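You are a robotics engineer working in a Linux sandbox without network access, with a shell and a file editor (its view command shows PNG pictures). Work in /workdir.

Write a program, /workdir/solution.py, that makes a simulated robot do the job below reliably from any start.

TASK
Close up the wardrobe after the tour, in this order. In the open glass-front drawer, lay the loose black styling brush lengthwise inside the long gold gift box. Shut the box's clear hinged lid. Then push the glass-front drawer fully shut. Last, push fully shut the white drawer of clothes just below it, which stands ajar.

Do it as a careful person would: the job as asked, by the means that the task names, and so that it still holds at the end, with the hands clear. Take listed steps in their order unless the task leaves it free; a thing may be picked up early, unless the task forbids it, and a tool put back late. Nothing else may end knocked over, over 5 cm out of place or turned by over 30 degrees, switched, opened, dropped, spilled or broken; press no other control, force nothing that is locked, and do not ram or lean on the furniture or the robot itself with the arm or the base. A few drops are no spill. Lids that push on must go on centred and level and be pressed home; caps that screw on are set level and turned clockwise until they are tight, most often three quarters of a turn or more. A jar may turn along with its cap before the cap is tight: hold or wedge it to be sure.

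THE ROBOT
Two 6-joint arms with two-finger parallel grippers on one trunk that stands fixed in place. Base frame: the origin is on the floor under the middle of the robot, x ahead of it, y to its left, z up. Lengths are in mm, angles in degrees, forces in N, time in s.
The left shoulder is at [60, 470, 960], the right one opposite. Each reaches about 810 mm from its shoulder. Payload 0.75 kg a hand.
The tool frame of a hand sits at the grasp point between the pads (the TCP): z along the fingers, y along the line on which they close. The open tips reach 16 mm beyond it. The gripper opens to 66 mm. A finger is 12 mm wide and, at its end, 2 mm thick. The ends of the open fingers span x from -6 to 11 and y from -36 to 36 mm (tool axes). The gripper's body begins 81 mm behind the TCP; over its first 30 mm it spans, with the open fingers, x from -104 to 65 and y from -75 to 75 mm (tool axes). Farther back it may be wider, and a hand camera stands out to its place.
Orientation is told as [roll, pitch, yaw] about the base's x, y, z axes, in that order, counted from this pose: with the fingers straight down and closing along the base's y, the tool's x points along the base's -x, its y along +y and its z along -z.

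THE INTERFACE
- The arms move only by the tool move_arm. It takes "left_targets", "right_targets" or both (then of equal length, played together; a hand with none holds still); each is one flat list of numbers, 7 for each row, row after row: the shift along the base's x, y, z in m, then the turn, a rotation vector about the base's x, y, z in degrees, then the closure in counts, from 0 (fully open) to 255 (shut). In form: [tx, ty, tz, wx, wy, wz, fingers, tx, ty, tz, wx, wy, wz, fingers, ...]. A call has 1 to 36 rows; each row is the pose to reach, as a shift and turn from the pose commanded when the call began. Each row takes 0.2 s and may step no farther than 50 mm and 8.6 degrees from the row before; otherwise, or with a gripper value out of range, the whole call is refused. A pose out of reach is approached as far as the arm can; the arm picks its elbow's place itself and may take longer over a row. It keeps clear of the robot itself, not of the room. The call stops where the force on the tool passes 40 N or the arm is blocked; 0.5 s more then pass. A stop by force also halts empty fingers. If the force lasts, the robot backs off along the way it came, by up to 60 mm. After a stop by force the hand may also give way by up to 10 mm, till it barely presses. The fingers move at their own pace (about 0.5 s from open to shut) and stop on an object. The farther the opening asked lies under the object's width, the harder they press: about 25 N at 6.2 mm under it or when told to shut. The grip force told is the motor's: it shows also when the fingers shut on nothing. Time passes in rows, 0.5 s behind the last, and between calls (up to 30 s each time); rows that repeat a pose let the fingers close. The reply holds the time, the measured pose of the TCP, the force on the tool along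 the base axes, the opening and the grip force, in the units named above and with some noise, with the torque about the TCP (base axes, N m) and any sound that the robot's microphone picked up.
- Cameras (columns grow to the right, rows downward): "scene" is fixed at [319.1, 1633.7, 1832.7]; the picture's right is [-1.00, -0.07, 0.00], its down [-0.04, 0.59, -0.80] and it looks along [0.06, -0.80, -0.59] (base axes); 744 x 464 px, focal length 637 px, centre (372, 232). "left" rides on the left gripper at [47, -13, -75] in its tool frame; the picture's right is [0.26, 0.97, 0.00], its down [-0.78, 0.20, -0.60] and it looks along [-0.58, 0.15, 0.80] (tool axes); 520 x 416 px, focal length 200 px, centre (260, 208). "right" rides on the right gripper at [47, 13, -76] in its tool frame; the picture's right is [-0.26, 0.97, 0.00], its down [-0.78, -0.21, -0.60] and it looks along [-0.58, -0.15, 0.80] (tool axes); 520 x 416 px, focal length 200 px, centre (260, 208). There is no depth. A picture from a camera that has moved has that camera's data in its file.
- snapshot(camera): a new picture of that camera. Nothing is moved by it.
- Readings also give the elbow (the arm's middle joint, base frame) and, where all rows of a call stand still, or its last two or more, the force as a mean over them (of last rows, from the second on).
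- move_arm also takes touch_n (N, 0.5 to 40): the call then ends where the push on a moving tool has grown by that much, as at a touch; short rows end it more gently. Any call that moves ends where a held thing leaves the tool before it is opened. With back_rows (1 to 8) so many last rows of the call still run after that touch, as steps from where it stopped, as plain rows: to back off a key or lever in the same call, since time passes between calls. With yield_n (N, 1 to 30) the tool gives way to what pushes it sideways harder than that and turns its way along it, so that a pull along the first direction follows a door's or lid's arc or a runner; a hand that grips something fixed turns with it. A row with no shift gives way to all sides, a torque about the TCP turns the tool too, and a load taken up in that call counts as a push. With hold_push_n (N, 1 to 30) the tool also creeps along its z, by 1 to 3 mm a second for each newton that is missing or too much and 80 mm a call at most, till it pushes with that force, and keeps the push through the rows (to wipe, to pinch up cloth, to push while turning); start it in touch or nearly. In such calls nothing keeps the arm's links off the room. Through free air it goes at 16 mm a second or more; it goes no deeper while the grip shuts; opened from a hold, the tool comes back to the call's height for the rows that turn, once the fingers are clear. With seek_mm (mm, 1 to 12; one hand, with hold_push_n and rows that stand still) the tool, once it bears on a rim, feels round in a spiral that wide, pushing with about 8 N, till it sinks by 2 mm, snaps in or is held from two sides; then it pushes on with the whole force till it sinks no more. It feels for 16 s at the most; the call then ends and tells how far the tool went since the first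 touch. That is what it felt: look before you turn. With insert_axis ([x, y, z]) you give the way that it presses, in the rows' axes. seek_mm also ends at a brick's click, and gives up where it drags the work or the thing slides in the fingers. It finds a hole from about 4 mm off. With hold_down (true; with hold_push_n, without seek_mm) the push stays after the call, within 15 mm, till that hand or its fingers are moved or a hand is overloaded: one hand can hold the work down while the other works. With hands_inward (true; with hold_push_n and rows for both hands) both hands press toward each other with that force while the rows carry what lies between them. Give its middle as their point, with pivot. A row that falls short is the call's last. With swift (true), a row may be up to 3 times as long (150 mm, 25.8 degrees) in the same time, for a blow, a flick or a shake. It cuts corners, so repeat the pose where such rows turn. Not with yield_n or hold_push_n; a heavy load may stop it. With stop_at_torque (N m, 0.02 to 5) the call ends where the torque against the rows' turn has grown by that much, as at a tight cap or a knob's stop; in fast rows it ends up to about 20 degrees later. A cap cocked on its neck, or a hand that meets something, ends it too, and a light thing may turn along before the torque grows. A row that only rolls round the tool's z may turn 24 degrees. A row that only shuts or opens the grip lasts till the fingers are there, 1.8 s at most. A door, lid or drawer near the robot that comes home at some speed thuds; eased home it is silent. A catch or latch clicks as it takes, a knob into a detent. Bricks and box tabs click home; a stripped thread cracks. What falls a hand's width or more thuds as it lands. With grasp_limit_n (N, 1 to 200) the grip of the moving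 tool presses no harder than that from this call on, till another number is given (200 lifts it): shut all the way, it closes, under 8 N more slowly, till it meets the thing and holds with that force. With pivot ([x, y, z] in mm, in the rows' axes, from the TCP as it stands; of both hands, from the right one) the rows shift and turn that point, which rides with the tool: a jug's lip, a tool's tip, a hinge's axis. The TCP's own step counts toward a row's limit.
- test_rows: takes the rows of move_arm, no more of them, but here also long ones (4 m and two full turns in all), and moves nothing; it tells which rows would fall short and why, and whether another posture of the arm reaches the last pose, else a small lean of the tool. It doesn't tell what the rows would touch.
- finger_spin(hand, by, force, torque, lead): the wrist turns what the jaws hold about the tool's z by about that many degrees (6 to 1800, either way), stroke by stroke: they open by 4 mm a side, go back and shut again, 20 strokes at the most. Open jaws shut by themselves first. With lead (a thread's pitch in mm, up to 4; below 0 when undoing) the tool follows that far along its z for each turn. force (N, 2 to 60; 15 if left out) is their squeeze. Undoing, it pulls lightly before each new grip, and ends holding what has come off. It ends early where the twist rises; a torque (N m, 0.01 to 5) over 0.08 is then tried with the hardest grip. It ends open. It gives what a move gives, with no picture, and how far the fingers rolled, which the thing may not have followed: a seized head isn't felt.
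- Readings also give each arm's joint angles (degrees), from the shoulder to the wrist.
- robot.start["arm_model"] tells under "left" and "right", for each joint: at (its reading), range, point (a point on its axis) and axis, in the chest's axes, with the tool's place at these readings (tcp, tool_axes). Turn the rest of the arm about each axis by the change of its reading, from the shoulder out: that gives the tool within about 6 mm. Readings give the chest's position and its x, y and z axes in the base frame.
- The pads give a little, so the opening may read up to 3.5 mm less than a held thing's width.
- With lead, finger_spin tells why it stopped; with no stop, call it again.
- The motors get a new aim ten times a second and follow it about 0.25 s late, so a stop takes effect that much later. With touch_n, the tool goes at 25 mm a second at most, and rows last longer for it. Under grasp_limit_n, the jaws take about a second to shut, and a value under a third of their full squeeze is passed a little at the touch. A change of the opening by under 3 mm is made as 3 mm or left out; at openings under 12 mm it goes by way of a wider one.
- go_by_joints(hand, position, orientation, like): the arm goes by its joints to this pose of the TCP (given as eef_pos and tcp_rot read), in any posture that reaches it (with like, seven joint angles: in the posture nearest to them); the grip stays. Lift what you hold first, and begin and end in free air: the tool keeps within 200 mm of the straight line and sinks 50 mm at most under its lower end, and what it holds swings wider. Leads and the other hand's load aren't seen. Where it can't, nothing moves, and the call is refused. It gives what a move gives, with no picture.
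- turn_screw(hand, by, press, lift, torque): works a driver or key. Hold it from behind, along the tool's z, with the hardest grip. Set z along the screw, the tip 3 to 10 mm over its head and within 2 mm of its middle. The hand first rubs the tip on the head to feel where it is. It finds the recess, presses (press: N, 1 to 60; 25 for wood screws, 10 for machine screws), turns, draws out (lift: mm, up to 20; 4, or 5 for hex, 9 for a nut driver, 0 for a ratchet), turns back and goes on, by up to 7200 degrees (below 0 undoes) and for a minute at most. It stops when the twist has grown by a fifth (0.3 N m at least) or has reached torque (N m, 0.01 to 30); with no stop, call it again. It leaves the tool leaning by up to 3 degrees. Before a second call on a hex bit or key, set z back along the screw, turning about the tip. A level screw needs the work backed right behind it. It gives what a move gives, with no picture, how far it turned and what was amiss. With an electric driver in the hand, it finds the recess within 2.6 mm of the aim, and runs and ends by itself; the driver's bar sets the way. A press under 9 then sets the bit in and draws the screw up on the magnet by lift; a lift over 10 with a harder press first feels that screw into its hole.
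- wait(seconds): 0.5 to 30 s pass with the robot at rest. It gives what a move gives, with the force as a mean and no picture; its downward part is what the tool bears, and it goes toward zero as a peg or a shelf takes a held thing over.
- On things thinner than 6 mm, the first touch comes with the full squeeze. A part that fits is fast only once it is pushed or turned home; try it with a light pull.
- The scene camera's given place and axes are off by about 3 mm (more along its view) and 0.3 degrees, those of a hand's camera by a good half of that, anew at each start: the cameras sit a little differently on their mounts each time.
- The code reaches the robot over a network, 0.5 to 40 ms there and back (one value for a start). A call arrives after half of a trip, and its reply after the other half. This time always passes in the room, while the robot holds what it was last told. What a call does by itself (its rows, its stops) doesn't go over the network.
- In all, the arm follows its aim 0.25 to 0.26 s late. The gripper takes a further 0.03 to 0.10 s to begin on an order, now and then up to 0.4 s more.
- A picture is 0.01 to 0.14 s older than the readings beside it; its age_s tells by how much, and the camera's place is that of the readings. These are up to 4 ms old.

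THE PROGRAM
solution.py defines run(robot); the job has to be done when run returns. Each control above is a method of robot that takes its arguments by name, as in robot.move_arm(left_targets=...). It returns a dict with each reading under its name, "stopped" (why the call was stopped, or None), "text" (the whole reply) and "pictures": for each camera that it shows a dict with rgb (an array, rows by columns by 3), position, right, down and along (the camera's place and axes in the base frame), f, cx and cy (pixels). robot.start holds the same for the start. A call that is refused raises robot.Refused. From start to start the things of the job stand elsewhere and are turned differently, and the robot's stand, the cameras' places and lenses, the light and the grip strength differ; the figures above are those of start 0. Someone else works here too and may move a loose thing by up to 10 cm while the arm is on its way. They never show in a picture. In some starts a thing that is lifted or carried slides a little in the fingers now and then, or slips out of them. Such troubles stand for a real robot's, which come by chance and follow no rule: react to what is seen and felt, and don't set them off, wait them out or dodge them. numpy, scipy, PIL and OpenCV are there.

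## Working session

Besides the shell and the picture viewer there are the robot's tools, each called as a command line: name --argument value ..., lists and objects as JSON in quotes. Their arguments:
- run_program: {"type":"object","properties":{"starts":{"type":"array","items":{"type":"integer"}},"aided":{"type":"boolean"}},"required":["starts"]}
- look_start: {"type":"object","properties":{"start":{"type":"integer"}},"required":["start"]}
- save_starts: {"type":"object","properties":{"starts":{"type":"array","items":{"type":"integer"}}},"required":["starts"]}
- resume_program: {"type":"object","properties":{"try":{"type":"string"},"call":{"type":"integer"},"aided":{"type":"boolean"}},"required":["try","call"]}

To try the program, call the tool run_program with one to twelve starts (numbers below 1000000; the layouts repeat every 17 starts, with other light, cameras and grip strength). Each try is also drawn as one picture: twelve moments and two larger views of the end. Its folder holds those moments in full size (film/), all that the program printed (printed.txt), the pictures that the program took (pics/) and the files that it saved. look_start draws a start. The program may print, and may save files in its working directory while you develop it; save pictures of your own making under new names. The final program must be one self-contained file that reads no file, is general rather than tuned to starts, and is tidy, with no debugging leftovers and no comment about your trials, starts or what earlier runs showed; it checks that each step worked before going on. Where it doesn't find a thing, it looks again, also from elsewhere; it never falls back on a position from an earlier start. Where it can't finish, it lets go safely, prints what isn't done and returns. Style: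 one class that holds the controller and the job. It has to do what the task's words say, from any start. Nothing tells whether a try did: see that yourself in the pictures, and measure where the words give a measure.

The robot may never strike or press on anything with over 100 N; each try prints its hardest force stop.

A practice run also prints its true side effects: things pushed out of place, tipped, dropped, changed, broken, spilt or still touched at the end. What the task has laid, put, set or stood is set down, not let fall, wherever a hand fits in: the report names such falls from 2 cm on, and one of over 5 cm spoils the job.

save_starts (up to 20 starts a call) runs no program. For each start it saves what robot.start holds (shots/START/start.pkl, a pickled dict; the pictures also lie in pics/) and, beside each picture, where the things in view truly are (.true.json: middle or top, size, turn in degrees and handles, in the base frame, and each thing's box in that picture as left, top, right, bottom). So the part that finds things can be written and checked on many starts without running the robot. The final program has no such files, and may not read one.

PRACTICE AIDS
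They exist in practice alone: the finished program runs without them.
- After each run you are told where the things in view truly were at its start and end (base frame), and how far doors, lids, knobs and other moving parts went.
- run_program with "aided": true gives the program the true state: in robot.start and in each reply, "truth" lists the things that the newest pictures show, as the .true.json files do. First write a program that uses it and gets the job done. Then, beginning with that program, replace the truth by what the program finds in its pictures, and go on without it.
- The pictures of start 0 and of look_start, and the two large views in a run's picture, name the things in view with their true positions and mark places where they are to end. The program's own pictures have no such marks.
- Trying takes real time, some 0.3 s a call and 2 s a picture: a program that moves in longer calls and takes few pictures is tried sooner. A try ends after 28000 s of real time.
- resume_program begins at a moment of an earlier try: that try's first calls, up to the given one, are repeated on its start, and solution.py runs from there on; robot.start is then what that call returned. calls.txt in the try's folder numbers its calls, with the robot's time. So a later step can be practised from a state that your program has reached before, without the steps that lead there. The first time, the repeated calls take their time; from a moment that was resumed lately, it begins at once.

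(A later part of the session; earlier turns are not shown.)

```bash
cd /workdir && sed -n 1,520p body.py
```

```text
class WardrobeJob:
    """The controller of both arms, their eyes, and the job's steps."""

    def __init__(self, robot):
        self.robot = robot
        self.reading = robot.start
        chest = np.array(robot.start['chest position'])
        self.chains = {}
        for hand in REST:
            model = robot.start['arm_model'][hand]
            axes = np.array(model['axis'])[JOINTS]
            tool = frame(model['tcp'] + chest)
            tool[:3, :3] = np.array(model['tool_axes']).T
            self.chains[hand] = dict(
                at=np.array(model['at'])[JOINTS], limits=np.array(model['range'])[JOINTS],
                points=np.array(model['point'])[JOINTS] + chest, axes=axes / norm(axes, axis=1, keepdims=True),
                tool=twist([*tool[:3, 3], *rotvec(tool)]))
        self.slack = {hand: np.zeros(6) for hand in REST}
        self.opening = {hand: OPEN for hand in REST}
        self.offset = {hand: np.zeros(6) for hand in REST}
        self.drawer = np.eye(4)
        self.offset_at_box = np.zeros(6)
        self.brush_edges = BRUSH_EDGES
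        self.clicked = self.askew = self.tumbled = False
        self.box = self.brush = self.held = self.flush = None

    # ---------------------------------------------------------------- kinematics

    def forward(self, hand, q):
        """Tool pose in the base frame, and its Jacobian per degree."""
        chain = self.chains[hand]
        T, axes, points = np.eye(4), [], []
        for axis, point, angle in zip(chain['axes'], chain['points'], q - chain['at']):
            axes.append(T[:3, :3] @ axis)
            points.append(carry(T, point))
            link = twist([0, 0, 0, *axis * angle])
            link[:3, 3] = point - link[:3, :3] @ point
            T = T @ link
        T = T @ chain['tool']
        return T, np.vstack([np.radians(np.cross(axes, T[:3, 3] - points)).T, np.transpose(axes)])

    def solve(self, hand, goal, q):
        q = np.array(q, float)
        for _ in range(30):
            T, J = self.forward(hand, q)
            miss = step_between(T, goal)
            if np.abs(miss).max() < 0.01:
                break
            change = np.linalg.solve(J.T @ J + 1e-3 * np.eye(6), J.T @ miss)
            q += change * min(1, 20 / np.abs(change).max())
        return q

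    def wrist_from_shoulder(self, hand, goal):
        return carry(self.drawer @ goal, (0, 0, -WRIST)) - self.chains[hand]['points'][1]

    def posture(self, hand, goal):
        """Elbow-up joint angles for a goal."""
        way = self.wrist_from_shoulder(hand, goal)
        goal = self.drawer @ goal
        q = np.array([np.degrees(np.arctan2(way[1], way[0])) * self.chains[hand]['axes'][0, 2], 30, 90, 0, 60, 0])
        T, J = self.forward(hand, q)
        q[5] = yaw_of(inv(T) @ goal) * (J[3:, 5] @ T[:3, 2])
        q = self.solve(hand, goal, q)
        if abs((q[3] + 180) % 360 - 180) > 90:
            q = q * (1, 1, 1, 1, -1, 1) + (0, 0, 0, 180, 0, 180)
        return (q + 180) % 360 - 180

    def reaches(self, hand, *goals, stretch=MAX_STRETCH, bend=1):
        """Whether the arm gets to all goals with room to spare, the wrist bent down (1) or up (-1)."""
        low, high = self.chains[hand]['limits'].T
        return (all(norm(self.wrist_from_shoulder(hand, goal)) < stretch for goal in goals)
                and all(((low + JOINT_MARGIN < q) & (q < high - JOINT_MARGIN)).all() and q[4] * bend > MIN_WRIST_BEND
                        for q in (self.posture(hand, goal) for goal in goals)))

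    @staticmethod
    def fingers(opening):
        return [(FINGER + (0, opening / 2, 0)) * (1, side, 1) for side in (-1, 1)]

    def clearance(self, goal, opening=OPEN, blocks=None):
        """Least distance from the hand at a goal to some blocks; by default, to the drawer and what is kept in it."""
        points = carry(goal, np.vstack([BODY, *self.fingers(opening)]))
        if blocks is None:
            blocks = np.vstack([OBSTACLES, BOX_BLOCKS + self.box[:3, 3]])
        beyond = np.maximum(blocks[:, None, 0] - points, points - blocks[:, None, 1])
        return (norm(np.maximum(beyond, 0), axis=2) + np.minimum(beyond.max(2), 0)).min()

    # ---------------------------------------------------------------- motion

    def read_pose(self, hand):
        roll, pitch, yaw = self.reading[hand + '_tcp_rot']
        return frame(self.reading[hand + '_eef_pos'], z=yaw, y=pitch, x=roll) @ DOWN

    def tool(self, hand):
        """Where the tool is, corrected by what its camera last saw."""
        return stepped(inv(self.drawer) @ self.read_pose(hand), self.offset[hand])

    def joints(self, hand):
        return self.solve(hand, self.read_pose(hand), np.array(self.reading[hand + '_joint angles'])[JOINTS])

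    def send(self, hand, steps, **options):
        closure = round(255 * (1 - np.clip(self.opening[hand] / OPEN, 0, 1)))
        rows = [float(value) for step in steps for value in (*step[:3] / 1000, *step[3:], closure)]
        self.reading = self.robot.move_arm(**{hand + '_targets': rows}, **options)
        self.clicked |= any(line.startswith('heard') and 'click' in line for line in self.reading['text'].splitlines())
        empty = self.reading['left_width'] < EMPTY or 'left the tool' in str(self.reading['stopped'])
        if self.held is not None and empty:
            self.brush, self.held = self.tool('left') @ self.held, None
            raise Slipped
        return not self.reading['stopped']

    def move(self, hand, *goals, speed=150, **options):
        """Straight moves through the goals, each joint led by its friction. False if the move was stopped."""
        path = [self.read_pose(hand)]
        for goal in goals:
            start = path[-1]
            step = step_between(start, self.drawer @ stepped(goal, -self.offset[hand]))
            count = int(max(1, np.ceil(norm(step[:3]) * 5 / speed), np.ceil(norm(step[3:]) / 6.5)))
            path += [stepped(start, step * (i + 1) / count) for i in range(count)]
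        for first in range(1, len(path), 24):
            q = before = self.joints(hand)
            slack = self.slack[hand]
            aims = [self.forward(hand, q + slack)[0]]
            for pose in path[first:first + 24]:
                after = self.solve(hand, pose, q)
                q, slack = after, np.clip(slack + 12 * (after - q), -JOINT_FRICTION, JOINT_FRICTION)
                last = aims[-1]
                step = step_between(last, self.forward(hand, q + slack)[0])
                count = int(max(1, np.ceil(norm(step[:3]) / 48), np.ceil(norm(step[3:]) / 8.3)))
                aims += [stepped(last, step * (i + 1) / count) for i in range(count)]
            if not self.send(hand, [step_between(aims[0], aim) for aim in aims[1:37]], **options):
                self.slack[hand] = np.zeros(6)
                return False
            now = self.joints(hand)
            self.slack[hand] = np.where(np.abs(now - before) > 0.4, slack,
                                        np.clip(q + slack - now, -JOINT_FRICTION, JOINT_FRICTION))
        return True

    def distance(self, hand, goal):
        return norm(self.tool(hand)[:3, 3] - goal[:3, 3])

    def settle(self, hand, goal, within=1.5, speed=90):
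        """Moves to a goal and corrects until the readings agree with it. False if the way is blocked."""
        stops = 0
        for leeway in np.linspace(0, 2, 9) ** 2:
            stops += not self.move(hand, goal, speed=30 if stops else speed)
            if self.distance(hand, goal) < within + leeway or stops == 2:
                break
        return self.distance(hand, goal) < within + 4

    def travel(self, hand, goal, within=5.0, height=TRAVEL_HEIGHT):
        """Rises, crosses over to a goal, turning the way that the joints allow, and settles there."""
        self.offset[hand] = np.zeros(6)
        for speed in (180, 70, 50):
            now = self.tool(hand)
            start, end = (at_height(pose, max(pose[2, 3], height)) for pose in (now, goal))
            q0, q1 = self.solve(hand, self.drawer @ start, self.joints(hand)), self.posture(hand, end)
            path = [start] if now[2, 3] < height - 5 else []
            for share in np.linspace(0, 1, 2 + int(np.abs(q1 - q0).max() / 45))[1:]:
                pose = inv(self.drawer) @ self.forward(hand, q0 + share * (q1 - q0))[0]
                pose[:3, 3] = start[:3, 3] + share * (end - start)[:3, 3]
                path.append(pose)
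            if self.move(hand, *path, speed=speed):
                return self.distance(hand, goal) < within or self.settle(hand, goal, within)
        return False

    def swing(self, hand, goal):
        """Goes to a goal by the joints, which lets the wrist bend over to its other side."""
        pose = self.drawer @ goal @ inv(DOWN)
        angles = np.r_[np.degrees([np.arctan2(pose[2, 1], pose[2, 2]), -np.arcsin(pose[2, 0])]), yaw_of(pose)]
        after = self.posture(hand, goal)
        self.reading = self.robot.go_by_joints(hand=hand, position=pose[:3, 3].tolist(), orientation=angles.tolist(),
                                               like=np.insert(after, 2, 0).tolist())
        self.slack[hand] = np.clip(after - self.joints(hand), -JOINT_FRICTION, JOINT_FRICTION)

    def grip(self, opening, hand='left', **options):
        self.opening[hand] = opening
        self.send(hand, [np.zeros(6)] * 3, **options)

    def rest(self, hand):
        if norm(self.read_pose(hand)[:3, 3] - REST[hand][:3, 3]) > 60:
            self.travel(hand, inv(self.drawer) @ REST[hand], within=25)

    def take_turn(self, hand):
        """Gets the other hand out of this one's way."""
        self.rest('left' if hand == 'right' else 'right')

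    # ---------------------------------------------------------------- seeing

    @staticmethod
    def channels(rgb, glint):
        """Brightness and colour measures, freed from exposure, colour cast and bright lines up to glint pixels wide."""
        picture = rgb.astype(np.float32) + 4
        colours = picture[::4, ::4].reshape(-1, 3)
        level = colours.mean(1)
        colours = colours[(level >= np.percentile(level[level < 250], 40)) & (level < 250)]
        tints = np.log(colours / colours.mean(1, keepdims=True))
        cast = np.median(tints, 0)
        for radius in (0.12, 0.06, 0.04):
            near = np.abs(tints - cast).max(1) < radius
            cast = tints[near].mean(0) if near.any() else cast
        picture *= 130 / np.percentile(level, 85) / np.exp(cast)
        r, g, b = cv2.GaussianBlur(picture, (0, 0), 0.7).transpose(2, 0, 1)
        grey = (r + g + b) / 3
        light = np.log(grey + 10)
        yellow = 2.5 * (np.minimum(r, 1.1 * g) - b) / (grey + 60)
        pink = 5 * (r - g - np.abs(g - b) / 2) / (grey + 40)
        matt = cv2.morphologyEx(light, cv2.MORPH_OPEN, cv2.getStructuringElement(cv2.MORPH_ELLIPSE, (glint, glint)))
        teal = np.clip((g - r) / (grey + 40), -0.04, 0.1)
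        silver = cv2.dilate(np.maximum(light - matt - 2 * cv2.dilate(np.maximum(yellow, 0), None), 0), None)
        warm = np.clip(3 * np.log((r + g) / (2 * b)), -0.3, 0.6)
        return [matt, yellow + 0.5 * light, np.maximum(pink, -0.04), teal, silver, warm]

    def look(self, camera):
        """A new picture, with the camera's pose; a hand's own fingers are blanked."""
        picture = self.robot.snapshot(camera=camera)['pictures'][camera]
        pose = frame(picture['position'])
        pose[:3, :3] = np.transpose([picture['right'], picture['down'], picture['along']])
        view = dict(maps=self.channels(picture['rgb'], 7 if camera in REST else 3), camera=inv(self.drawer) @ pose,
                    f=picture['f'], centre=np.array([picture['cx'], picture['cy']]))
        if camera in REST:
            view['camera'] = self.tool(camera) @ inv(self.read_pose(camera)) @ pose
            for finger in self.fingers(self.reading[camera + '_width']):
                view = self.hide(view, carry(self.tool(camera), finger))
        return view

    @staticmethod
    def project(view, points, shift=np.eye(4)):
        local = carry(inv(shift @ view['camera']), points)
        return view['centre'] + view['f'] * local[..., :2] / np.maximum(local[..., 2:], 1e-3)

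    @staticmethod
    def sample(image, pixels):
        """Values at pixels; not a number outside the picture and where it is blanked."""
        where = np.clip(pixels, -9, 9999).astype(np.float32).reshape(-1, pixels.shape[-2], 2) - 0.5
        return cv2.remap(image, where, None, cv2.INTER_LINEAR, borderValue=np.nan).reshape(pixels.shape[:-1])

    @staticmethod
    def hide(view, points):
        """The view with a convex body blanked."""
        local = carry(inv(view['camera']), points)
        front, behind = local[local[:, 2] > 5], local[local[:, 2] <= 5]
        local = np.vstack([front] + [a + (b - a) * (a[2] - 5) / (a[2] - b[2]) for a in front for b in behind])
        mask = np.zeros(view['maps'][LIGHT].shape, np.uint8)
        if len(local):
            corners = view['centre'] + view['f'] * local[:, :2] / local[:, 2:]
            cv2.fillConvexPoly(mask, cv2.convexHull(corners.astype(np.int32)), 1)
        mask = cv2.dilate(mask, np.ones((7, 7), np.uint8)) > 0
        return dict(view, maps=[np.where(mask, np.nan, image).astype(np.float32) for image in view['maps']])

    def search(self, view, edges, around, span, yaws, cell=2.0, gap=3.0):
        """Best place and yaw of an edge model round a pose, at its height and slant, with a score from 0 to 1."""
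        centre = around[:3, 3]
        slant = inv(frame(centre, z=yaw_of(around))) @ around
        pad = int((norm(edges[:, :3], axis=1).max() + 10) / cell)
        half = (np.array(span) / cell).astype(int)
        us, vs = (c + cell * np.arange(-h - pad, h + pad + 1) for c, h in zip(centre, half))
        layers, flat = list(zip(edges[:, 9].astype(int), 6 * np.round(carry(slant, edges[:, :3])[:, 2] / 6))), {}
        for kind, z in set(layers):
            grid = np.stack(np.meshgrid(us, vs, [centre[2] + z], indexing='ij'), -1)[:, :, 0]
            flat[kind, z] = cv2.GaussianBlur(self.sample(view['maps'][kind], self.project(view, grid)), (3, 3), 0.7)
        n, m = 2 * half + 1
        best, score = None, -np.inf
        for yaw in yaws:
            high, low = np.round(carry(frame(z=yaw) @ slant, self.flanks(edges, gap))[..., :2] / cell).astype(int) + pad
            total = np.zeros((n, m), np.float32)
            for (a, b), (c, d), layer in zip(high, low, layers):
                contrast = flat[layer][a:a + n, b:b + m] - flat[layer][c:c + n, d:d + m]
                total += np.nan_to_num(np.clip(contrast, -0.4, 0.6))
            i, j = np.unravel_index(total.argmax(), total.shape)
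            if total[i, j] > score:
                best, score = frame((us[i + pad], vs[j + pad], centre[2]), z=yaw) @ slant, total[i, j]
        return best, score / len(edges) / 0.6

    @staticmethod
    def flanks(edges, gap):
        """Points on the high and on the low side of each edge sample."""
        return edges[:, :3] + np.array([gap, -gap])[:, None, None] * edges[:, 6:9]

    def find_glass(self, view, centre, span, yaws, length):
        """The greenish top edge of the glass: its pose, its contrast and the outermost points seen of it."""
        us, vs = np.arange(-span - 8, span + 8.5), np.arange(-length, length + 1, 4.0)
        grid = np.stack(np.meshgrid(us, vs, [0.0], indexing='ij'), -1)[:, :, 0]
        best = None, 0.0, ()
        for yaw in yaws:
            T = frame((*centre, GLASS_TOP), z=yaw)
            teal = self.sample(view['maps'][TEAL], self.project(view, carry(T, grid)))
            ridge = teal[8:-8] - np.maximum(teal[16:], teal[:-16])
            seen = np.isfinite(ridge)
            ridge = np.convolve(np.nansum(ridge, 1) / np.maximum(seen.sum(1), 50), np.ones(5) / 5, 'same')
            i = ridge.argmax()
            if ridge[i] > best[1] and seen[i].any():
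                best = T @ frame((us[i + 8], 0, 0)), ridge[i], carry(T, grid[i + 8][seen[i]][[0, -1]])
        return best

    def sample_edges(self, view, edges, pixels):
        """Each edge sample's own channel at its pixels, which lie along the last axis but one."""
        kinds, values = edges[:, 9].astype(int), np.zeros(pixels.shape[:-1])
        for kind in set(kinds):
            values[..., kinds == kind] = self.sample(view['maps'][kind], pixels[..., kinds == kind, :])
        return values

    def shake(self, view, edges, pose, spread):
        """Tries poses round a rough one, in an ever smaller cloud, and returns the one that matches best."""
        random = np.random.default_rng(0)
        pixel = norm(view['camera'][:3, 3] - pose[:3, 3]) / view['f']
        middle, cloud = np.zeros(6), np.diag(spread)
        for gap in (5, 4, 3, 3, 2.5, 2):
            sides = self.flanks(edges, gap * pixel)
            steps = middle + random.standard_normal((700, len(cloud))) @ cloud
            points = sides + steps[:, None, None, :3] + np.cross(np.radians(steps[:, None, None, 3:]), sides)
            high, low = self.sample_edges(view, edges, self.project(view, carry(pose, points))).transpose(1, 0, 2)
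            contrast = np.clip(high - low, -0.3, 0.5)
            seen = np.maximum(np.isfinite(contrast) @ edges[:, 10], 0.3 * edges[:, 10].sum())
            score = np.nan_to_num(contrast) @ edges[:, 10] / seen - 0.003 * ((steps / spread) ** 2).sum(1)
            best = steps[np.argsort(-score)[:25]]
            middle, cloud = best.mean(0), (best - best.mean(0)) * 0.25
        return pose @ twist(middle)

    def match_edges(self, view, edges, pixels, normals, reach):
        """How far along its normal each edge sample's step lies in the picture, and how strong it is."""
        offsets = np.arange(-np.ceil(reach.max()) - 2, np.ceil(reach.max()) + 2.1, 0.5)
        profile = self.sample_edges(view, edges, pixels + offsets[:, None, None] * normals).T
        rise = np.nan_to_num(profile[:, 6:] + profile[:, 5:-1] - profile[:, 1:-5] - profile[:, :-6]) / 2
        offsets = offsets[3:-3]
        away = np.abs(offsets / reach[:, None])
        peak = np.where(away <= 1, rise * np.exp(-0.3 * away ** 2), -np.inf)[:, 1:-1].argmax(1) + 1
        a, b, c = (rise[np.arange(len(edges)), peak + k] for k in (-1, 0, 1))
        between = 0.25 * np.clip((a - c) / np.minimum(a - 2 * b + c, -1e-6), -1, 1)
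        return offsets[peak] + between + edges[:, 11], np.clip((b - 0.08) / 0.25, 0, 1)

    def fit(self, view, edges, coarse, expected, spread, pivot=np.eye(4), camera_spread=np.zeros(6), glass=()):
        """Refines a thing's pose and the camera's together, each within its spread (mm and degrees).

        Returns the camera's correction, the thing's pose and, for each edge sample, whether the picture bears it out
        (not a number where it is out of view)."""
        sigma = np.r_[camera_spread, spread]
        free = np.diag(sigma)[sigma > 0]
        x = np.zeros(len(free))
        eye = view['camera'][:3, 3]

        def poses(x):
            steps = x @ free
            return pivot @ twist(steps[:6]) @ inv(pivot), expected @ twist(steps[6:])

        def pixels(shift, thing, by=0):
            return self.project(view, carry(thing, edges[:, :3] + by), shift)

        def misses(x):
            shift, thing = poses(x)
            (u, _, z), rays = carry(shift, eye), (np.reshape(glass, (-1, 3)) - eye) @ shift[:3, :3].T
            past_glass = (-u * rays[:, 2] - (GLASS_TOP - z) * rays[:, 0]) / np.hypot(rays[:, 0], rays[:, 2])
            return np.r_[((pixels(shift, thing) - targets) * normals).sum(1) * seen, past_glass]

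        zoom = np.where(edges[:, 9] == PINK, 1.5 * max(1, view['f'] / norm(coarse[:3, 3] - eye)), 1)
        for stage, reach in enumerate([None, *np.geomspace(6 * zoom, 2, 6)]):
            placed = poses(x) if stage else (np.eye(4), coarse)
            targets = pixels(*placed)
            along = pixels(*placed, edges[:, 3:6]) - targets
            normals = along[:, ::-1] * (1, -1) / (norm(along, axis=1, keepdims=True) + 1e-9)
            normals *= np.sign(((pixels(*placed, edges[:, 6:9]) - targets) * normals).sum(1, keepdims=True))
            seen = np.isfinite(self.sample(view['maps'][LIGHT], targets))
            strength = 0.1
            if stage:
                found, strength = self.match_edges(view, edges, targets, normals, reach)
                targets = targets + found[:, None] * normals
            for _ in range(4):
                miss = misses(x)
                J = np.stack([misses(x + 1e-3 * e) - miss for e in np.eye(len(x))], 1) * 1e3
                weight = np.r_[edges[:, 10] * strength * seen, np.ones(len(glass))] / 2
                if stage:
                    weight /= (1 + (miss / (0.6 * np.r_[reach, np.full(len(glass), 4)])) ** 2) ** 2
                x -= np.linalg.solve(J.T @ (weight[:, None] * J) + np.eye(len(x)), J.T @ (weight * miss) + x)
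        good = seen & (strength > 0.3) & (np.abs(miss[:len(edges)]) < 1.5)
        view['dbg'] = (pixels(*poses(x)), targets, seen, good, miss, normals, strength, glass)  # DEV
        return *poses(x), np.where(seen, good, np.nan)

    @staticmethod
    def share(good):
        return np.nansum(good) / max(np.isfinite(good).sum(), 0.4 * len(good))

    def locate(self, hand, view, edges, expected, span, yaws, loose=0):
        """Finds a thing round its expected pose and corrects the hand's pose by it. None if it isn't seen.

        Its height and slant may differ from those expected by about loose (mm and degrees)."""
        rough, score = self.search(view, edges, expected, span, yaws)
        if score < 0.1:
            return None
        _, contrast, glass = self.find_glass(view, (0, view['camera'][1, 3]), 30, np.arange(-9, 9.1), 200)
        glass = glass if contrast > GLASS_CONTRAST else ()
        corrected, moved = self.offset[hand].any(), step_between(expected, rough)
        if norm(moved[:2]) > (12 if corrected else 22) or abs(moved[5]) > 9:
            expected, slide, turn = rough, 30, 10
        else:
            slide, turn = (7, 4) if len(glass) else (1.5 + loose / 8, 0.7)
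        tool = self.tool(hand)
        rough = self.shake(view, edges, rough, [4, 4, 8 + loose / 2, 3, 3 + loose / 2, 2])
        play = np.repeat([6, 2.5], 3) / (2 if corrected else 1)
        shift, thing, good = self.fit(view, edges, rough, expected, [slide, slide, loose, 0, loose, turn],
                                      tool @ frame((0, 0, -150)), play, glass)
        if self.share(good) < (0.4 if loose else 0.5):
            return None
        self.offset[hand] = step_between(stepped(tool, -self.offset[hand]), shift @ tool)
        view.update(camera=shift @ view['camera'], with_glass=len(glass) > 0)
        view.update(good=good)  # DEV
        return thing

    def see_box(self, hand, view, span=(60, 80)):
        box = self.locate(hand, view, BOX_EDGES, self.box, span, yaw_of(self.box) + np.arange(-24, 25, 3))
        if box is not None:
            self.box = box
        return box is not None

    def see_brush(self, view, wide=True):
        span, turn = ((110, 130), 30) if wide and not self.tumbled else ((16, 16), 9)
        yaws = yaw_of(self.brush) + np.arange(-turn, turn + 1, 3)
        if self.tumbled:
            self.brush_edges = max(TUMBLED_EDGES, key=lambda edges: self.search(view, edges, self.brush, span, yaws)[1])
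        brush = self.locate('left', view, self.brush_edges, self.brush, span, yaws, loose=8 * self.askew + self.tumbled)
        if brush is not None:
            self.brush = brush
        return brush is not None

    def spot_brush(self, view, v):
        """Looks for the brush round v: flat on the floor, or else askew on something or tumbled over."""
        def lie(z, pitch):
            return self.search(view, BRUSH_EDGES, frame((110, v, z), y=pitch), (100, 170), range(0, 360, 5))

        def at_box(pose):
            return carry(pose, BRUSH_OUTLINE)[:, 1].min() < self.box[1, 3] + 95

        self.brush, score = lie(BRUSH_Z, 0)
        self.askew, self.tumbled = False, score < 0.56
        if score < 0.67 or at_box(self.brush):
            other, other_score = max((lie(*way) for way in ASKEW), key=lambda found: found[1])
            self.note('lie', score, other_score)  # DEV
            if other_score - score > (-0.15 if at_box(self.brush) else 0.1 if at_box(other) else 0.2):
                self.brush, self.askew = other, True
                self.tumbled = self.search(view, STRIPE_EDGES, other, (12, 12), [yaw_of(other)])[1] < 0.25
        if self.tumbled and not self.askew:
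            self.brush = at_height(self.brush, TUMBLED_Z)
        self.brush_edges = BRUSH_EDGES
        seen = self.see_brush(view, wide=False)
        if self.askew and not self.tumbled:
            self.brush_edges = STRIPE_EDGES
        return seen

    def see_held(self, stripe_only=False):
        """Measures how the brush sits in the left hand. Returns the view with the brush blanked."""
        view, tool = self.look('left'), self.tool('left')
        self.brush = tool @ self.held
        edges = self.brush_edges[self.brush_edges[:, 9] == PINK] if stripe_only else self.brush_edges
        if len(edges):
            spread = [4, 1.5, 2, 3, 2, 2]
            _, self.brush, _ = self.fit(view, edges, self.shake(view, edges, self.brush, spread), self.brush, spread)
            self.held = inv(tool) @ self.brush
        for part in (BRUSH_OUTLINE[:, 0] <= 15, BRUSH_OUTLINE[:, 0] >= 12):
            view = self.hide(view, carry(self.brush, np.vstack([BRUSH_OUTLINE[part] + (0, 0, dz) for dz in (-14, 6)])))
        return view

    @staticmethod
    def rolled_edges(roll):
        """What shows against the gold box of the brush rolled about its length: outline, stripe and silver trim."""
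        turn = frame((0, 0, 5 * bool(roll)), x=roll)
        body = BRUSH_OUTLINE * (1, np.hypot(turn[1, 1], turn[1, 2] / 2), 0) + carry(turn, (0, 0, 6))
        parts = [edge((ON_BACK if roll == 180 else body) - np.sign(BRUSH_OUTLINE) * (1, 1.5, 0), WARM, 1, 0, 6)]
        if abs(roll) < 90:
            parts.append(edge(carry(turn, STRIPE) + np.sign(STRIPE) * (0, 1.2, 0), PINK, -1, 0, 2))
            parts += [edge(carry(turn, TRIM * (1, side, 1)) + (0, 2.5 * flank, 0), SILVER, flank, 0)
                      for side in (1, -1) for flank in (1, -1) if side * roll >= 0]
        return np.vstack(parts)

    def see_in_box(self, view):
        """The brush's place in the box's frame and its roll, from a view of the box. None if it isn't in there."""
        matches = []
        for roll, yaw in itertools.product((0, 180, EDGE_ROLL, -EDGE_ROLL, LEANING_ROLL, -LEANING_ROLL), (90, -90)):
            wall = np.sign(roll * yaw) * (abs(roll) == LEANING_ROLL)
            edges, seat = self.rolled_edges(roll), self.box @ frame((19 * wall, 0, BOX_FLOOR + BRUSH_HALF_HEIGHT))
            yaws = yaw_of(seat) + yaw + np.arange(-20, 21, 2)
            brush, score = self.search(view, edges, seat, (6 if wall else 24, 30), yaws, cell=1.5, gap=2.5)
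            margin = score - (0.35 if wall else 0.28)
            matches.append((margin * len(edges), score, inv(self.box) @ brush, roll))
        evidence, score, brush, roll = max(matches, key=lambda match: match[0])
        self.note('seated', score, roll, xyy(brush), np.array([m[0] for m in matches]).reshape(-1, 2).max(1))  # DEV
        within_ends = abs(brush[1, 3]) < {0: 12.5, 180: 20}.get(roll, FAR)
        return (brush, roll) if evidence > 0 and within_ends and (roll or score > 0.55) else None

    def see_glass(self):
        """How far in the glass front stands ahead of the left hand. None if it isn't seen."""
        glass, contrast, _ = self.find_glass(self.look('left'), self.tip()[:2] + (70, 0), 100, np.arange(-9, 9.1), 200)
        self.note('glass', glass, contrast)  # DEV
        return glass[0, 3] if contrast > GLASS_CONTRAST else None

    # ---------------------------------------------------------------- finding the drawer and the box

    def survey(self, camera):
        """Finds the glass front, which sets the drawer's frame, the box behind it and roughly the brush."""
        self.drawer = np.eye(4)
        if camera in REST:
            self.take_turn(camera)
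            self.travel(camera, LOOKOUT, within=15)
        view = self.look(camera)
        glass, _, _ = self.find_glass(view, (280, 250), 130, np.arange(-14, 14.1, 0.5), 420)
        if glass is None:
            return False
        self.drawer = at_height(glass, 0)
        view['camera'] = inv(self.drawer) @ view['camera']
        self.box, score = self.search(view, BOX_EDGES, frame((100, -250, RIM)), (70, 300), range(-9, 10, 3))
        beside_box = frame((105, self.box[1, 3] + 400, BRUSH_Z))
        self.brush, _ = self.search(view, BRUSH_EDGES, beside_box, (80, 250), range(0, 360, 6))
        self.anchor()
        return score > 0.25 and 48 < self.box[0, 3] < 155

    def anchor(self):
        """Slides the drawer's frame along the glass, so that the box stands in the drawer's corner."""
        along = frame((0, self.box[1, 3] - BOX_CORNER_V, 0))
        self.drawer, self.box, self.brush = self.drawer @ along, inv(along) @ self.box, inv(along) @ self.brush

    def find_drawer(self):
        for camera in ('scene', 'right', 'left'):
            if self.survey(camera) and self.view_box('left'):
```

```bash
cd /workdir && sed -n 520,800p body.py
```

```text
            if self.survey(camera) and self.view_box('left'):
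                return self.anchor()
        raise Unfinished('the drawer with the gift box was not found')

    def box_hand(self):
        return 'left' if (self.drawer @ self.box)[1, 3] > 0 else 'right'

    def within_reach(self, hand, pose):
        """A pose, tilted about the tool's point toward the hand's shoulder as far as reaching it takes."""
        for tilt in range(0, 41, 4):
            tilted = stepped(pose, np.array([0, 0, 0, -SIDE[hand] * tilt, 0, 0]))
            if self.reaches(hand, tilted, stretch=MAX_STRETCH - 15):
                break
        return tilted

    def look_from(self, hand, place):
        """Takes the open hand to a place over the drawer and looks down along the glass."""
        self.opening[hand] = OPEN
        pose = frame(place, x=-28 * SIDE[hand], z=90 * SIDE[hand]) @ DOWN
        self.travel(hand, self.within_reach(hand, pose), within=12)
        return self.look(hand)

    def view_box(self, hand):
        """Looks along the box with an empty hand, from other places too if need be. Returns the view, or None."""
        self.take_turn(hand)
        for place in ((0, 25 * SIDE[hand], 125), (15, 70, 160), (-15, 0, 150)):
            view = self.look_from(hand, carry(self.box, place))
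            if self.see_box(hand, view) and view['with_glass']:
                if hand == 'left':
                    self.offset_at_box = self.offset[hand]
                return view
        return None

    def find_box(self, hand):
        view = self.view_box(hand)
        if view is None:
            raise Unfinished('the gift box was not found')
        return view

    def approach(self, hand, aim, see, rises):
        """Comes down on an aim by stages, looking at each. False if the thing is lost from view or has moved."""
        for rise in rises:
            goal = aim()
            arrived = self.settle(hand, raised(goal, rise), within=1.5 + rise / 35, speed=50 + rise / 2.5)
            if not see() or not arrived:
                return False
            moved = step_between(goal, aim())
            if norm(moved[:2]) > 8 + rise / 3 or abs(moved[5]) > 12:
                return False
        goal = raised(aim(), rise)
        return self.distance(hand, goal) < 2 + rise / 12 or self.settle(hand, goal, speed=50)

    def box_shift(self):
        """How far the box has to go for the hand's width to fit both between it and the glass and behind it."""
        return np.clip(self.box[0, 3], *BOX_ROOM) - self.box[0, 3]

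    def slide_box(self):
        """Slides the box away from the glass or toward it, with the open fingers against the inside of its wall."""
        hand = self.box_hand()
        if hand != 'left':
            self.find_box(hand)
        need = self.box_shift()
        way = np.sign(need)

        def inside():
            return self.within_reach(hand, self.box @ frame((25 * way, 0, 7), y=-6 * way) @ DOWN)

        def see():
            return self.see_box(hand, self.look(hand), (60, 10))

        if abs(need) > 4 and self.approach(hand, inside, see, (125, 35)) and self.settle(hand, inside(), speed=50):
            need = way * np.clip(way * self.box_shift() + 10, min(abs(need), 15), abs(need))
            pushed = frame((12 * way + 1.05 * need, 0, 0)) @ inside()
            self.move(hand, pushed, speed=25)
            self.note('after push')  # DEV
            self.move(hand, *(frame((-8 * way, 0, rise)) @ pushed for rise in (0, 40)), speed=60)
            self.box = frame((need, 0, 0)) @ self.box

    def make_room(self):
        for _ in range(5):
            if abs(self.box_shift()) < 8:
                return
            self.slide_box()
            self.find_box('left')
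        raise Unfinished('the gift box could not be slid to where the hand fits into it')

    # ---------------------------------------------------------------- the brush

    @staticmethod
    def grasp(end, tilt, lean, place=BRUSH_HEAD):
        """Tool pose on the brush; with end 1 the hand's camera is on the handle's side."""
        return frame(place, z=90 * end, y=lean, x=-tilt) @ frame(z=90) @ DOWN @ frame((-2, 0, -7))

    def laying_pose(self, held):
        """Tool pose that has the held brush level and lengthwise in the middle of the box, just over its floor."""
        end = 1 if held[0, 0] > 0 else -1
        along = held[:3, 0] * -end
        across = np.array([0.0, 1, 0]) - along * along[1]
        across *= -1 / norm(across)
        axes = np.eye(4)
        axes[:3] = np.c_[across, along, np.cross(across, along), held[:3, 3]]
        return self.box @ frame((0, 0, BOX_FLOOR + BRUSH_HALF_HEIGHT + 11), y=-3) @ inv(axes)

    def can_lay(self, held, stretch=MAX_STRETCH):
        pose = self.laying_pose(held)
        return self.reaches('left', pose, raised(pose, 100), stretch=stretch)

    def best_grasp(self, brush, grasps, least, opening=OPEN):
        """The first of the (cost, grasp) pairs, cheapest and roomiest first, that the left arm can do."""
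        rated = []
        for cost, grasp in grasps:
            room = self.clearance(brush @ grasp, opening)
            if room >= least:
                rated.append((cost + 2 * max(0, 20 - room) + 25 * ((brush @ grasp)[1, 0] > 0), grasp))
        for _, grasp in sorted(rated, key=lambda pair: pair[0]):
            if self.reaches('left', brush @ grasp, at_height(brush @ grasp, TRAVEL_HEIGHT)):
                return grasp
        return None

    def direct_grasps(self):
        """Grasps with which the brush can go into the box, with their costs."""
        for stretch in (MAX_STRETCH, MAX_STRETCH + 12):
            ways = [(end, tilt) for end in (1, -1) for tilt in range(20, 41 if end == 1 else 36, 5)
                    if self.can_lay(inv(self.grasp(end, tilt, 0)), stretch)]
            if ways:
                break
        return [(abs(tilt - 28) + abs(lean), self.grasp(end, tilt, lean))
                for end, tilt in ways for lean in range(-9, 10, 3)]

    def other_grasps(self, place=BRUSH_HEAD):
        """Grasps that serve to move the brush to a better place, with the hand's body clear of it."""
        grasps = [(abs(lean) + abs(tilt - 15) / 3, self.grasp(end, tilt, lean, place))
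                  for end in (1, -1) for tilt in range(-30, 55 if self.askew else 31, 6) for lean in range(-15, 16, 5)]
        return [(cost, grasp) for cost, grasp in grasps
                if all(z > 25 or abs(x) > 105 for x, _, z in carry(grasp, BODY))]

    def choose_grasp(self):
        """A grasp on the brush as it lies, or None; the opening for it, and whether it will do for the box."""
        grasp = self.best_grasp(self.brush, self.direct_grasps(), 12)
        if grasp is not None and abs(self.box_shift()) < 10:
            return grasp, OPEN, True
        cramped = [(BRUSH_HEAD, OPEN, 3), (BRUSH_NECK, NARROW, 0), (BRUSH_HEAD, OPEN, -4)]
        for place, opening, least in [(BRUSH_HEAD, OPEN, 9)] if self.brush_free() else cramped:
            grasp = self.best_grasp(self.brush, self.other_grasps(place), least, opening)
            if grasp is not None:
                break
        return grasp, opening, False

    def reach_for(self, grasp, opening=OPEN):
        """Takes the left hand to a pose on the brush, sighting it between the fingers. False if it isn't there."""
        hand, aside = 'left', frame((0, -130 * (self.brush @ grasp)[2, 1], 0))
        least = min(0, self.clearance(self.brush @ grasp, opening) - 5)

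        def aim():
            return self.brush @ grasp

        def see():
            return self.see_brush(self.look(hand)) and self.clearance(aim(), opening) > least

        self.opening[hand] = OPEN
        self.travel(hand, at_height(aim() @ aside, TRAVEL_HEIGHT), within=15)
        if not self.approach(hand, lambda: aim() @ aside, see, [130]):
            return False
        self.opening[hand] = opening
        self.move(hand, raised(aim(), 110))
        if self.tumbled:
            return self.approach(hand, aim, see, [45]) and self.settle(hand, aim(), speed=40)
        return self.approach(hand, aim, see, [45, 0])

    def pick(self, grasp, opening=OPEN):
        """Takes the brush up, gripping by degrees so that it doesn't roll. False if it has to be looked for again."""
        hand = 'left'
        if not self.reach_for(grasp, opening):
            return False
        self.held = inv(self.tool(hand)) @ self.brush
        self.note('before grip')  # DEV
        for force in (6, 200):
            self.grip(0, grasp_limit_n=force)
        height = BRUSH_Z + CARRY if self.brush_free() else RIM + (DANGLE if opening == NARROW else 38)
        lift = max(CARRY, height - carry(self.brush, BRUSH_OUTLINE)[:, 2].min())
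        self.move(hand, raised(self.tool(hand), lift), speed=80)
        self.note('lifted')  # DEV
        self.see_held()
        return True

    def plan_push(self):
        """Poses astride the brush, at the start and the end of one fingertip's push, and the opening for them."""
        way = 1 if (MIDDLE - carry(self.brush, BRUSH_HEAD)[0]) * self.brush[0, 1] > 0 else -1
        place, openings = (BESIDE_HEAD, [OPEN]) if self.tumbled else (BESIDE_NECK, [OPEN, 48, NARROW])
        plans = []
        for end, tilt, lean, opening in itertools.product((1, -1), range(-24, 25, 12), range(-30, 31, 5), openings):
            if carry(self.brush, place)[2] - opening * abs(np.sin(np.radians(lean))) < FLOOR + 1:
                continue
            stroke = [self.grasp(end, tilt, lean * share, place * (1, -way, 1) + (0, way * by, 0))
                      @ frame((0, -way * end * opening / 2, -9)) for by, share in ((0, 1), (PUSH, 0.35))]
            poses = [self.brush @ pose for pose in stroke]
            room = min(self.clearance(pose, opening) for pose in poses)
            cost = abs(lean) + abs(tilt - 12) / 2 + 5 * max(0, 18 - room) + 25 * (poses[0][1, 0] > 0)
            plans.append((cost, room, poses, stroke, opening))
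        for _, room, poses, stroke, opening in sorted(plans, key=lambda plan: plan[0]):
            if room > 0 and self.reaches('left', *poses, at_height(poses[0], TRAVEL_HEIGHT)):
                return *stroke, opening
        raise Unfinished('the hand does not fit round the brush')

    def push_clear(self):
        """Pushes the brush toward the middle of the drawer, for want of room to grasp it as it lies."""
        start, end, opening = self.plan_push()
        self.note('plan', 'push', start, opening)  # DEV
        if not self.reach_for(start, opening):
            return False
        back = self.brush @ stepped(end, step_between(end, start) / 7)
        self.move('left', self.brush @ end, back, speed=30)
        self.note('pushed')  # DEV
        self.move('left', raised(self.tool('left'), 60), speed=60)
        return True

    def bring(self, goal):
        """Carries the brush to a pose, keeping low unless it has to be swung round above the glass."""
        hand, now, offset = 'left', self.tool('left'), self.offset['left']
        halfway = inv(self.drawer) @ self.forward(hand, (self.joints(hand) + self.posture(hand, goal)) / 2)[0]
        if abs(step_between(now, halfway)[5]) + abs(step_between(halfway, goal)[5]) > 95:
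            self.travel(hand, at_height(goal, TRAVEL_HEIGHT), within=25)
            self.offset[hand] = offset
        self.move(hand, at_height(goal, max(goal[2, 3], self.tool(hand)[2, 3])), goal, speed=110)
        self.see_held()

    def release(self, opening, rise):
        self.brush, self.held = self.tool('left') @ self.held, None
        self.grip(opening)
        self.note('released')  # DEV
        self.move('left', raised(self.tool('left'), rise), speed=rise)

    def free_spot(self):
        """A place in the drawer where the held brush can be laid, and from which it can be taken into the box."""
        grasp, direct, spots = inv(self.held), self.direct_grasps(), []
        for u, v, yaw in itertools.product((75, 92, 100, 108, 116, 128), (-20, 20, 60, 100), (-90, 90)):
            level = frame((u, v, TUMBLED_Z if self.tumbled else BRUSH_Z), z=yaw)
            useful = all(self.best_grasp(frame((off, 0, 0)) @ level, direct, 12) is not None for off in (-4, 4))
            for roll in range(-30, 31, 10):
                spot = raised(level @ frame(x=roll), abs(roll) / 6)
                way = step_between(self.tool('left'), spot @ grasp)
                cost = (1000 * (not self.reaches('left', spot @ grasp)) + 100 * (not useful)
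                        + max(0, 18 - self.clearance(spot @ grasp)) ** 2 + roll ** 2 / 10
                        + abs(u - MIDDLE) / 2 + abs(way[5]) / 3 + abs(way[1]) / 20)
                spots.append((cost, spot))
        return min(spots, key=lambda entry: entry[0])[1]

    def put_aside(self):
        spot = self.free_spot()
        self.bring(raised(spot @ inv(self.held), CARRY))
        self.settle('left', raised(spot @ inv(self.held), 3), within=3, speed=50)
        self.release(OPEN, 90)

    def roll_over(self, way):
        """Puts down a brush that is held on its edge, and rolls it flat with a stroke across its top."""
        hand = 'left'
        self.put_aside()
        self.grip(14)
        over = raised(self.tool(hand), FLOOR + 62 - self.tip()[2])
        self.move(hand, over, speed=60)
        self.move(hand, raised(over, -27), touch_n=8)
        self.move(hand, frame((30 * way, 0, 0)) @ self.tool(hand), speed=20, hold_push_n=6)
        self.note('stroked')  # DEV
        self.move(hand, raised(self.tool(hand), 60), speed=60)

    def brush_free(self):
        """Whether the brush, as last seen, is down on the floor and clear of the box."""
        _, v, z = carry(self.brush, BRUSH_OUTLINE).T
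        return v.min() > self.box[1, 3] + 135 and z.max() < RIM

    def find_brush(self):
        """Looks where the brush was last seen, then along the drawer. If it lies askew, the look must be from above."""
        def over_brush():
            return np.clip(self.brush[1, 3], -280, 300)

        for v in (over_brush(), 60, -120, -280, 220):
            for _ in range(2):
                if not self.spot_brush(self.look_from('left', (110, v, TRAVEL_HEIGHT)), v):
                    break
                if not self.askew or abs(over_brush() - v) < 60:
                    return
```

```bash
cd /workdir && sed -n 800,1080p body.py
```

```text
                    return
                v = over_brush()
        raise Unfinished('the brush was not found')

    def fetch_brush(self):
        """Ends with the brush in the left hand, held so that it can go into the box."""
        misses, ways = 0, itertools.cycle((1, -1))
        for _ in range(12):
            if misses % 2 == 0:
                if self.brush_free():
                    self.make_room()
                self.find_brush()
            grasp, opening, direct = self.choose_grasp()
            if grasp is not None: self.note('plan', direct, grasp, opening)  # DEV
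            done = self.push_clear() if grasp is None else self.pick(grasp, opening)
            misses = 0 if done else misses + 1
            if self.held is None:
                continue
            if EDGEWISE[0] < self.reading['left_width'] < EDGEWISE[1]:
                self.roll_over(next(ways))
            elif not direct or not self.can_lay(self.held, MAX_STRETCH + 22):
                self.put_aside()
            else:
                return
        raise Unfinished('the brush could not be picked up')

    def lay_brush(self):
        """Lowers the held brush into the box and lets go. Puts it aside if that can't be done as things stand."""
        hand, before = 'left', frame((np.clip(100 - self.box[0, 3], -25, 5), 245, 0))

        def aim():
            return self.laying_pose(self.held)

        def see():
            return self.see_box(hand, self.see_held(stripe_only=True), (20, 4)) and abs(self.box_shift()) < 14

        self.bring(before @ raised(aim(), -5))
        self.offset[hand] = self.offset_at_box
        if self.move(hand, before @ raised(aim(), 60), speed=100):
            self.move(hand, raised(aim(), 60), speed=120)
        if self.approach(hand, aim, see, (47, 25, 0)):
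            self.note('lay')  # DEV
            self.release(self.reading[hand + '_width'] + 7, 55)
        else:
            self.note('lay failed')  # DEV
            self.move(hand, at_height(self.tool(hand), 810), speed=80)
            self.put_aside()

    def plan_in_box(self, places, opening):
        """A hand and its poses at some places (x, y, z, yaw) in the box's frame, its body between glass and lid."""
        plans = []
        for hand, end, tilt in itertools.product(REST, (0, 180), range(-10, 36, 5)):
            poses = [frame(place, y=np.clip(-0.8 * place[0], -14, 14), x=-tilt, z=yaw - end) @ DOWN
                     for *place, yaw in places]
            room = min(self.clearance(self.box @ pose, opening, OBSTACLES) for pose in poses)
            if room > 2:
                plans.append((abs(tilt - 10) + 12 * (hand == 'right') + end / 20 + 3 * max(0, 20 - room), hand, poses))
        for _, hand, poses in sorted(plans, key=lambda plan: plan[0]):
            if self.reaches(hand, *(raised(self.box @ pose, rise) for pose in poses for rise in (0, 120))):
                return hand, *poses
        raise Unfinished('no hand reaches the brush that stands on its edge in the box')

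    def tip_flat(self, brush, roll, room):
        """Rolls down a brush that stands on its edge in the box, where it would keep the lid open.

        Given room between bristles and wall, its top is swept that way; else it is drawn from the wall by its neck."""
        way, yaw, handle = np.sign(roll * brush[0, 1]), yaw_of(brush) % 180, np.sign(brush[1, 0])
        head, neck = carry(brush, [(-46, 0, 0), (35, -4 * np.sign(roll), 0)])
        if 19 - way * head[0] > room:
            top = head[0] + way * (70 - abs(roll)) / 3
            places = [(np.clip(top + way * by, -36, 36), head[1], z, yaw) for by, z in ((-13, 18), (30, 12))]
            opening = 0
        else:
            places = [(neck[0], neck[1], -8, yaw), (-17 * way, 35 * handle, -6, 90 - 5 * way * handle)]
            opening = 28
        hand, start, end = self.plan_in_box(places, opening)
        if hand != 'left':
            self.find_box(hand)
        self.opening[hand] = opening

        def see():
            return self.see_box(hand, self.look(hand), (40, 10))

        self.travel(hand, raised(self.box @ start, 120), within=10, height=RIM + 110)
        if (self.approach(hand, lambda: self.box @ start, see, (100, 35))
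                and self.settle(hand, self.box @ start, within=3, speed=40)):
            self.note('at brush %s %d' % (hand, opening))  # DEV
            self.grip(0, hand, grasp_limit_n=12)
            self.note('pinched')  # DEV
            self.move(hand, self.box @ end, speed=25)
            self.note('swung')  # DEV
            self.grip(opening, hand, grasp_limit_n=200)
        self.move(hand, raised(self.tool(hand), 60), speed=60)

    def stow_brush(self):
        found, rooms = None, itertools.cycle((22, 13))
        for _ in range(10):
            if found:
                self.tip_flat(*found, next(rooms))
            else:
                with contextlib.suppress(Slipped):
                    self.fetch_brush()
                    self.lay_brush()
            found = self.see_in_box(self.find_box('left'))
            if found and found[1] % 180 == 0:
                return
        raise Unfinished('the brush could not be laid in the box')

    # ---------------------------------------------------------------- the lid

    def lid_path(self, hand):
        """Tool poses whose fingertips come down behind the lid and follow it round until it lies on the box."""
        side, tip = SIDE[hand], frame((-5, 0, -16))
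        angles = np.radians(np.linspace(LID_OPEN, 8, 10))
        back = HINGE + (20 - LID * np.cos(angles[0]), 0, LID * np.sin(angles[0]) - 20)
        points = [back + (0, 0, 60), back]
        for angle in angles:
            radius, under = (LID, 18) if angle > np.pi / 2 else (80, 0)
            points.append(HINGE + (-radius * np.cos(angle), 0, radius * np.sin(angle) - under))
        plans = []
        for nearer in (0, 25, 50):
            box = self.box @ frame((0, side * nearer, 0))
            last = self.within_reach(hand, box @ frame(points[-1], y=12) @ DOWN @ tip) @ inv(tip)
            for yaw, lean, tilt in itertools.product(range(-90, 91, 30), (0, 8, -8), range(0, 41, 5)):
                first = box @ frame(back, x=-side * tilt, y=lean, z=side * yaw) @ DOWN
                turn = step_between(first, last)[3:]
                path = [stepped(first, np.r_[carry(box, point) - first[:3, 3], turn * share]) @ tip
                        for point, share in zip(points, np.clip(np.linspace(-0.4, 1.3, len(points)), 0, 1))]
                room = min(self.clearance(pose, 0, OBSTACLES[WALLS]) for pose in path[1:6])
                cost = tilt / 2 + abs(yaw - 45) / 5 + abs(lean - 3) + nearer / 5 + 2 * max(0, 45 - room)
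                plans.append((cost, room, path))
        for _, room, path in sorted(plans, key=lambda plan: plan[0]):
            if room > 12 and self.reaches(hand, *path[:5], stretch=MAX_STRETCH - 12):
                return path
        raise Unfinished('the hand cannot get behind the lid')

    def press_lid(self, hand):
        """Presses harder and harder on the lid until its catch clicks."""
        for force in (8, 15, 22, 29):
            self.send(hand, [np.zeros(6)] * 7, hold_push_n=force)
            self.note('pressed %d' % force)  # DEV
            if self.clicked:
                return

    def shut_lid(self):
        hand = self.box_hand()
        self.clicked = False
        for _ in range(3):
            self.find_box(hand)
            path = self.lid_path(hand)
            self.opening[hand] = 0
            self.move(hand, at_height(path[0], 880), speed=80)
            if self.settle(hand, path[1], within=4, speed=70) and self.move(hand, *path[2:], speed=60):
                self.note('arc')  # DEV
                self.press_lid(hand)
            self.move(hand, raised(self.tool(hand), 60), speed=80)
            if self.clicked:
                return
        raise Unfinished('the lid did not click shut')

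    # ---------------------------------------------------------------- the drawers

    def shoulder(self):
        return carry(inv(self.drawer), self.chains['left']['points'][1])

    @staticmethod
    def fingertip_at(u, v, z, lean, roll=0):
        """The shut fingers' tip at a point, leaning from the vertical toward the wardrobe."""
        return frame((u, v, z), y=-lean) @ DOWN @ frame(z=roll) @ frame((0, 0, -16))

    def tip(self):
        return carry(self.tool('left'), (0, 0, 16))

    def push_to(self, pose_at, u, speed):
        """Pushes on to u, starting anew after each stop by force as long as that gains way."""
        for _ in range(30):
            before = self.tip()[0]
            done = self.move('left', pose_at(u), speed=speed)
            self.note('push')  # DEV
            if done or self.tip()[0] - before < 1.5:
                return done
        return False

    def push_home(self, pose_at, front, home):
        """Pushes a drawer until it yields no more, and draws back. Returns how far in that is, or None if not home."""
        for _ in range(2):
            self.settle('left', pose_at(front - 35), within=5)
            self.push_to(pose_at, front + 10, speed=40)
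            self.push_to(pose_at, CABINET - 35, speed=55)
            stalled = not self.push_to(pose_at, CABINET + 50, speed=13)
            front = self.tip()[0]
            self.move('left', frame((-35, 0, 0)) @ self.tool('left'), speed=60)
            if stalled and front > home - 22:
                return front
        return None

    def shut_glass_drawer(self):
        """Pushes with upright fingers while the glass is near the robot, and then with the hand laid level."""
        hand = 'left'
        self.take_turn(hand)
        self.opening[hand] = 0
        shoulder = self.shoulder()
        halfway = shoulder[0] + 385

        def upright(u):
            return self.fingertip_at(u, shoulder[1] - 260, GLASS_TOP - 24, 10)

        def level(u):
            return self.fingertip_at(u, shoulder[1], GLASS_TOP - 35, 65, 90)

        expected = 0
        for _ in range(6):
            self.travel(hand, raised(upright(expected - 25), 50))
            front = self.see_glass()
            if front is None:
                expected = max(expected - 80, 0) if expected else 30
            elif front > halfway - 25:
                break
            elif (self.settle(hand, raised(upright(front - 22), 45), within=3)
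                  and self.settle(hand, upright(front - 22), within=3, speed=50)):
                self.push_to(upright, front + 15, speed=40)
                self.push_to(upright, halfway, speed=60)
                expected = self.tip()[0]
                self.move(hand, upright(expected - 25))
        else:
            raise Unfinished('the glass-front drawer did not move in')
        self.move(hand, raised(upright(halfway - 50), 110))
        self.swing(hand, raised(level(min(front, halfway) - 45), 120))
        self.flush = self.push_home(level, min(front, halfway), CABINET - 8)
        if self.flush is None:
            raise Unfinished('the glass-front drawer sticks')

    def shut_low_drawer(self):
        hand, v = 'left', self.shoulder()[1]
        for z, lean in zip(np.linspace(602, 618, 7), np.linspace(54, 48, 7)):
            if self.reaches(hand, self.fingertip_at(CABINET, v, z, lean, 90), bend=-1):
                break

        def low(u):
            return self.fingertip_at(u, v, z, lean, 90)

        front = self.flush - LOW_DRAWER_AJAR
        self.move(hand, at_height(low(front - 35), 780))
        if self.push_home(low, front, self.flush) is None:
            raise Unfinished('the white drawer sticks')
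        self.move(hand, low(front - 35), at_height(low(front - 35), 850))

    # ---------------------------------------------------------------- the job

    def let_go(self):
        """Lays down what is held and lifts both hands clear."""
        if self.held is not None:
            with contextlib.suppress(Slipped):
                self.put_aside()
        for hand in REST:
            if self.tool(hand)[2, 3] < TRAVEL_HEIGHT:
                self.move(hand, at_height(self.tool(hand), TRAVEL_HEIGHT), speed=60)

    def run(self):
        steps = [(self.find_drawer, 'finding the drawer'),
                 (self.stow_brush, 'laying the brush in the gift box'),
                 (self.shut_lid, "shutting the box's lid"),
                 (self.shut_glass_drawer, 'shutting the glass-front drawer'),
                 (self.shut_low_drawer, 'shutting the white drawer')]
        for done, (step, _) in enumerate(steps):
            try:
                step()
            except (Unfinished, self.robot.Refused) as trouble:
                print('Stopped: %s. Not done: %s.' % (trouble, ', '.join(name for _, name in steps[done:])))
                with contextlib.suppress(self.robot.Refused):
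                    self.let_go()
                return


def run(robot):
    WardrobeJob(robot).run()
```

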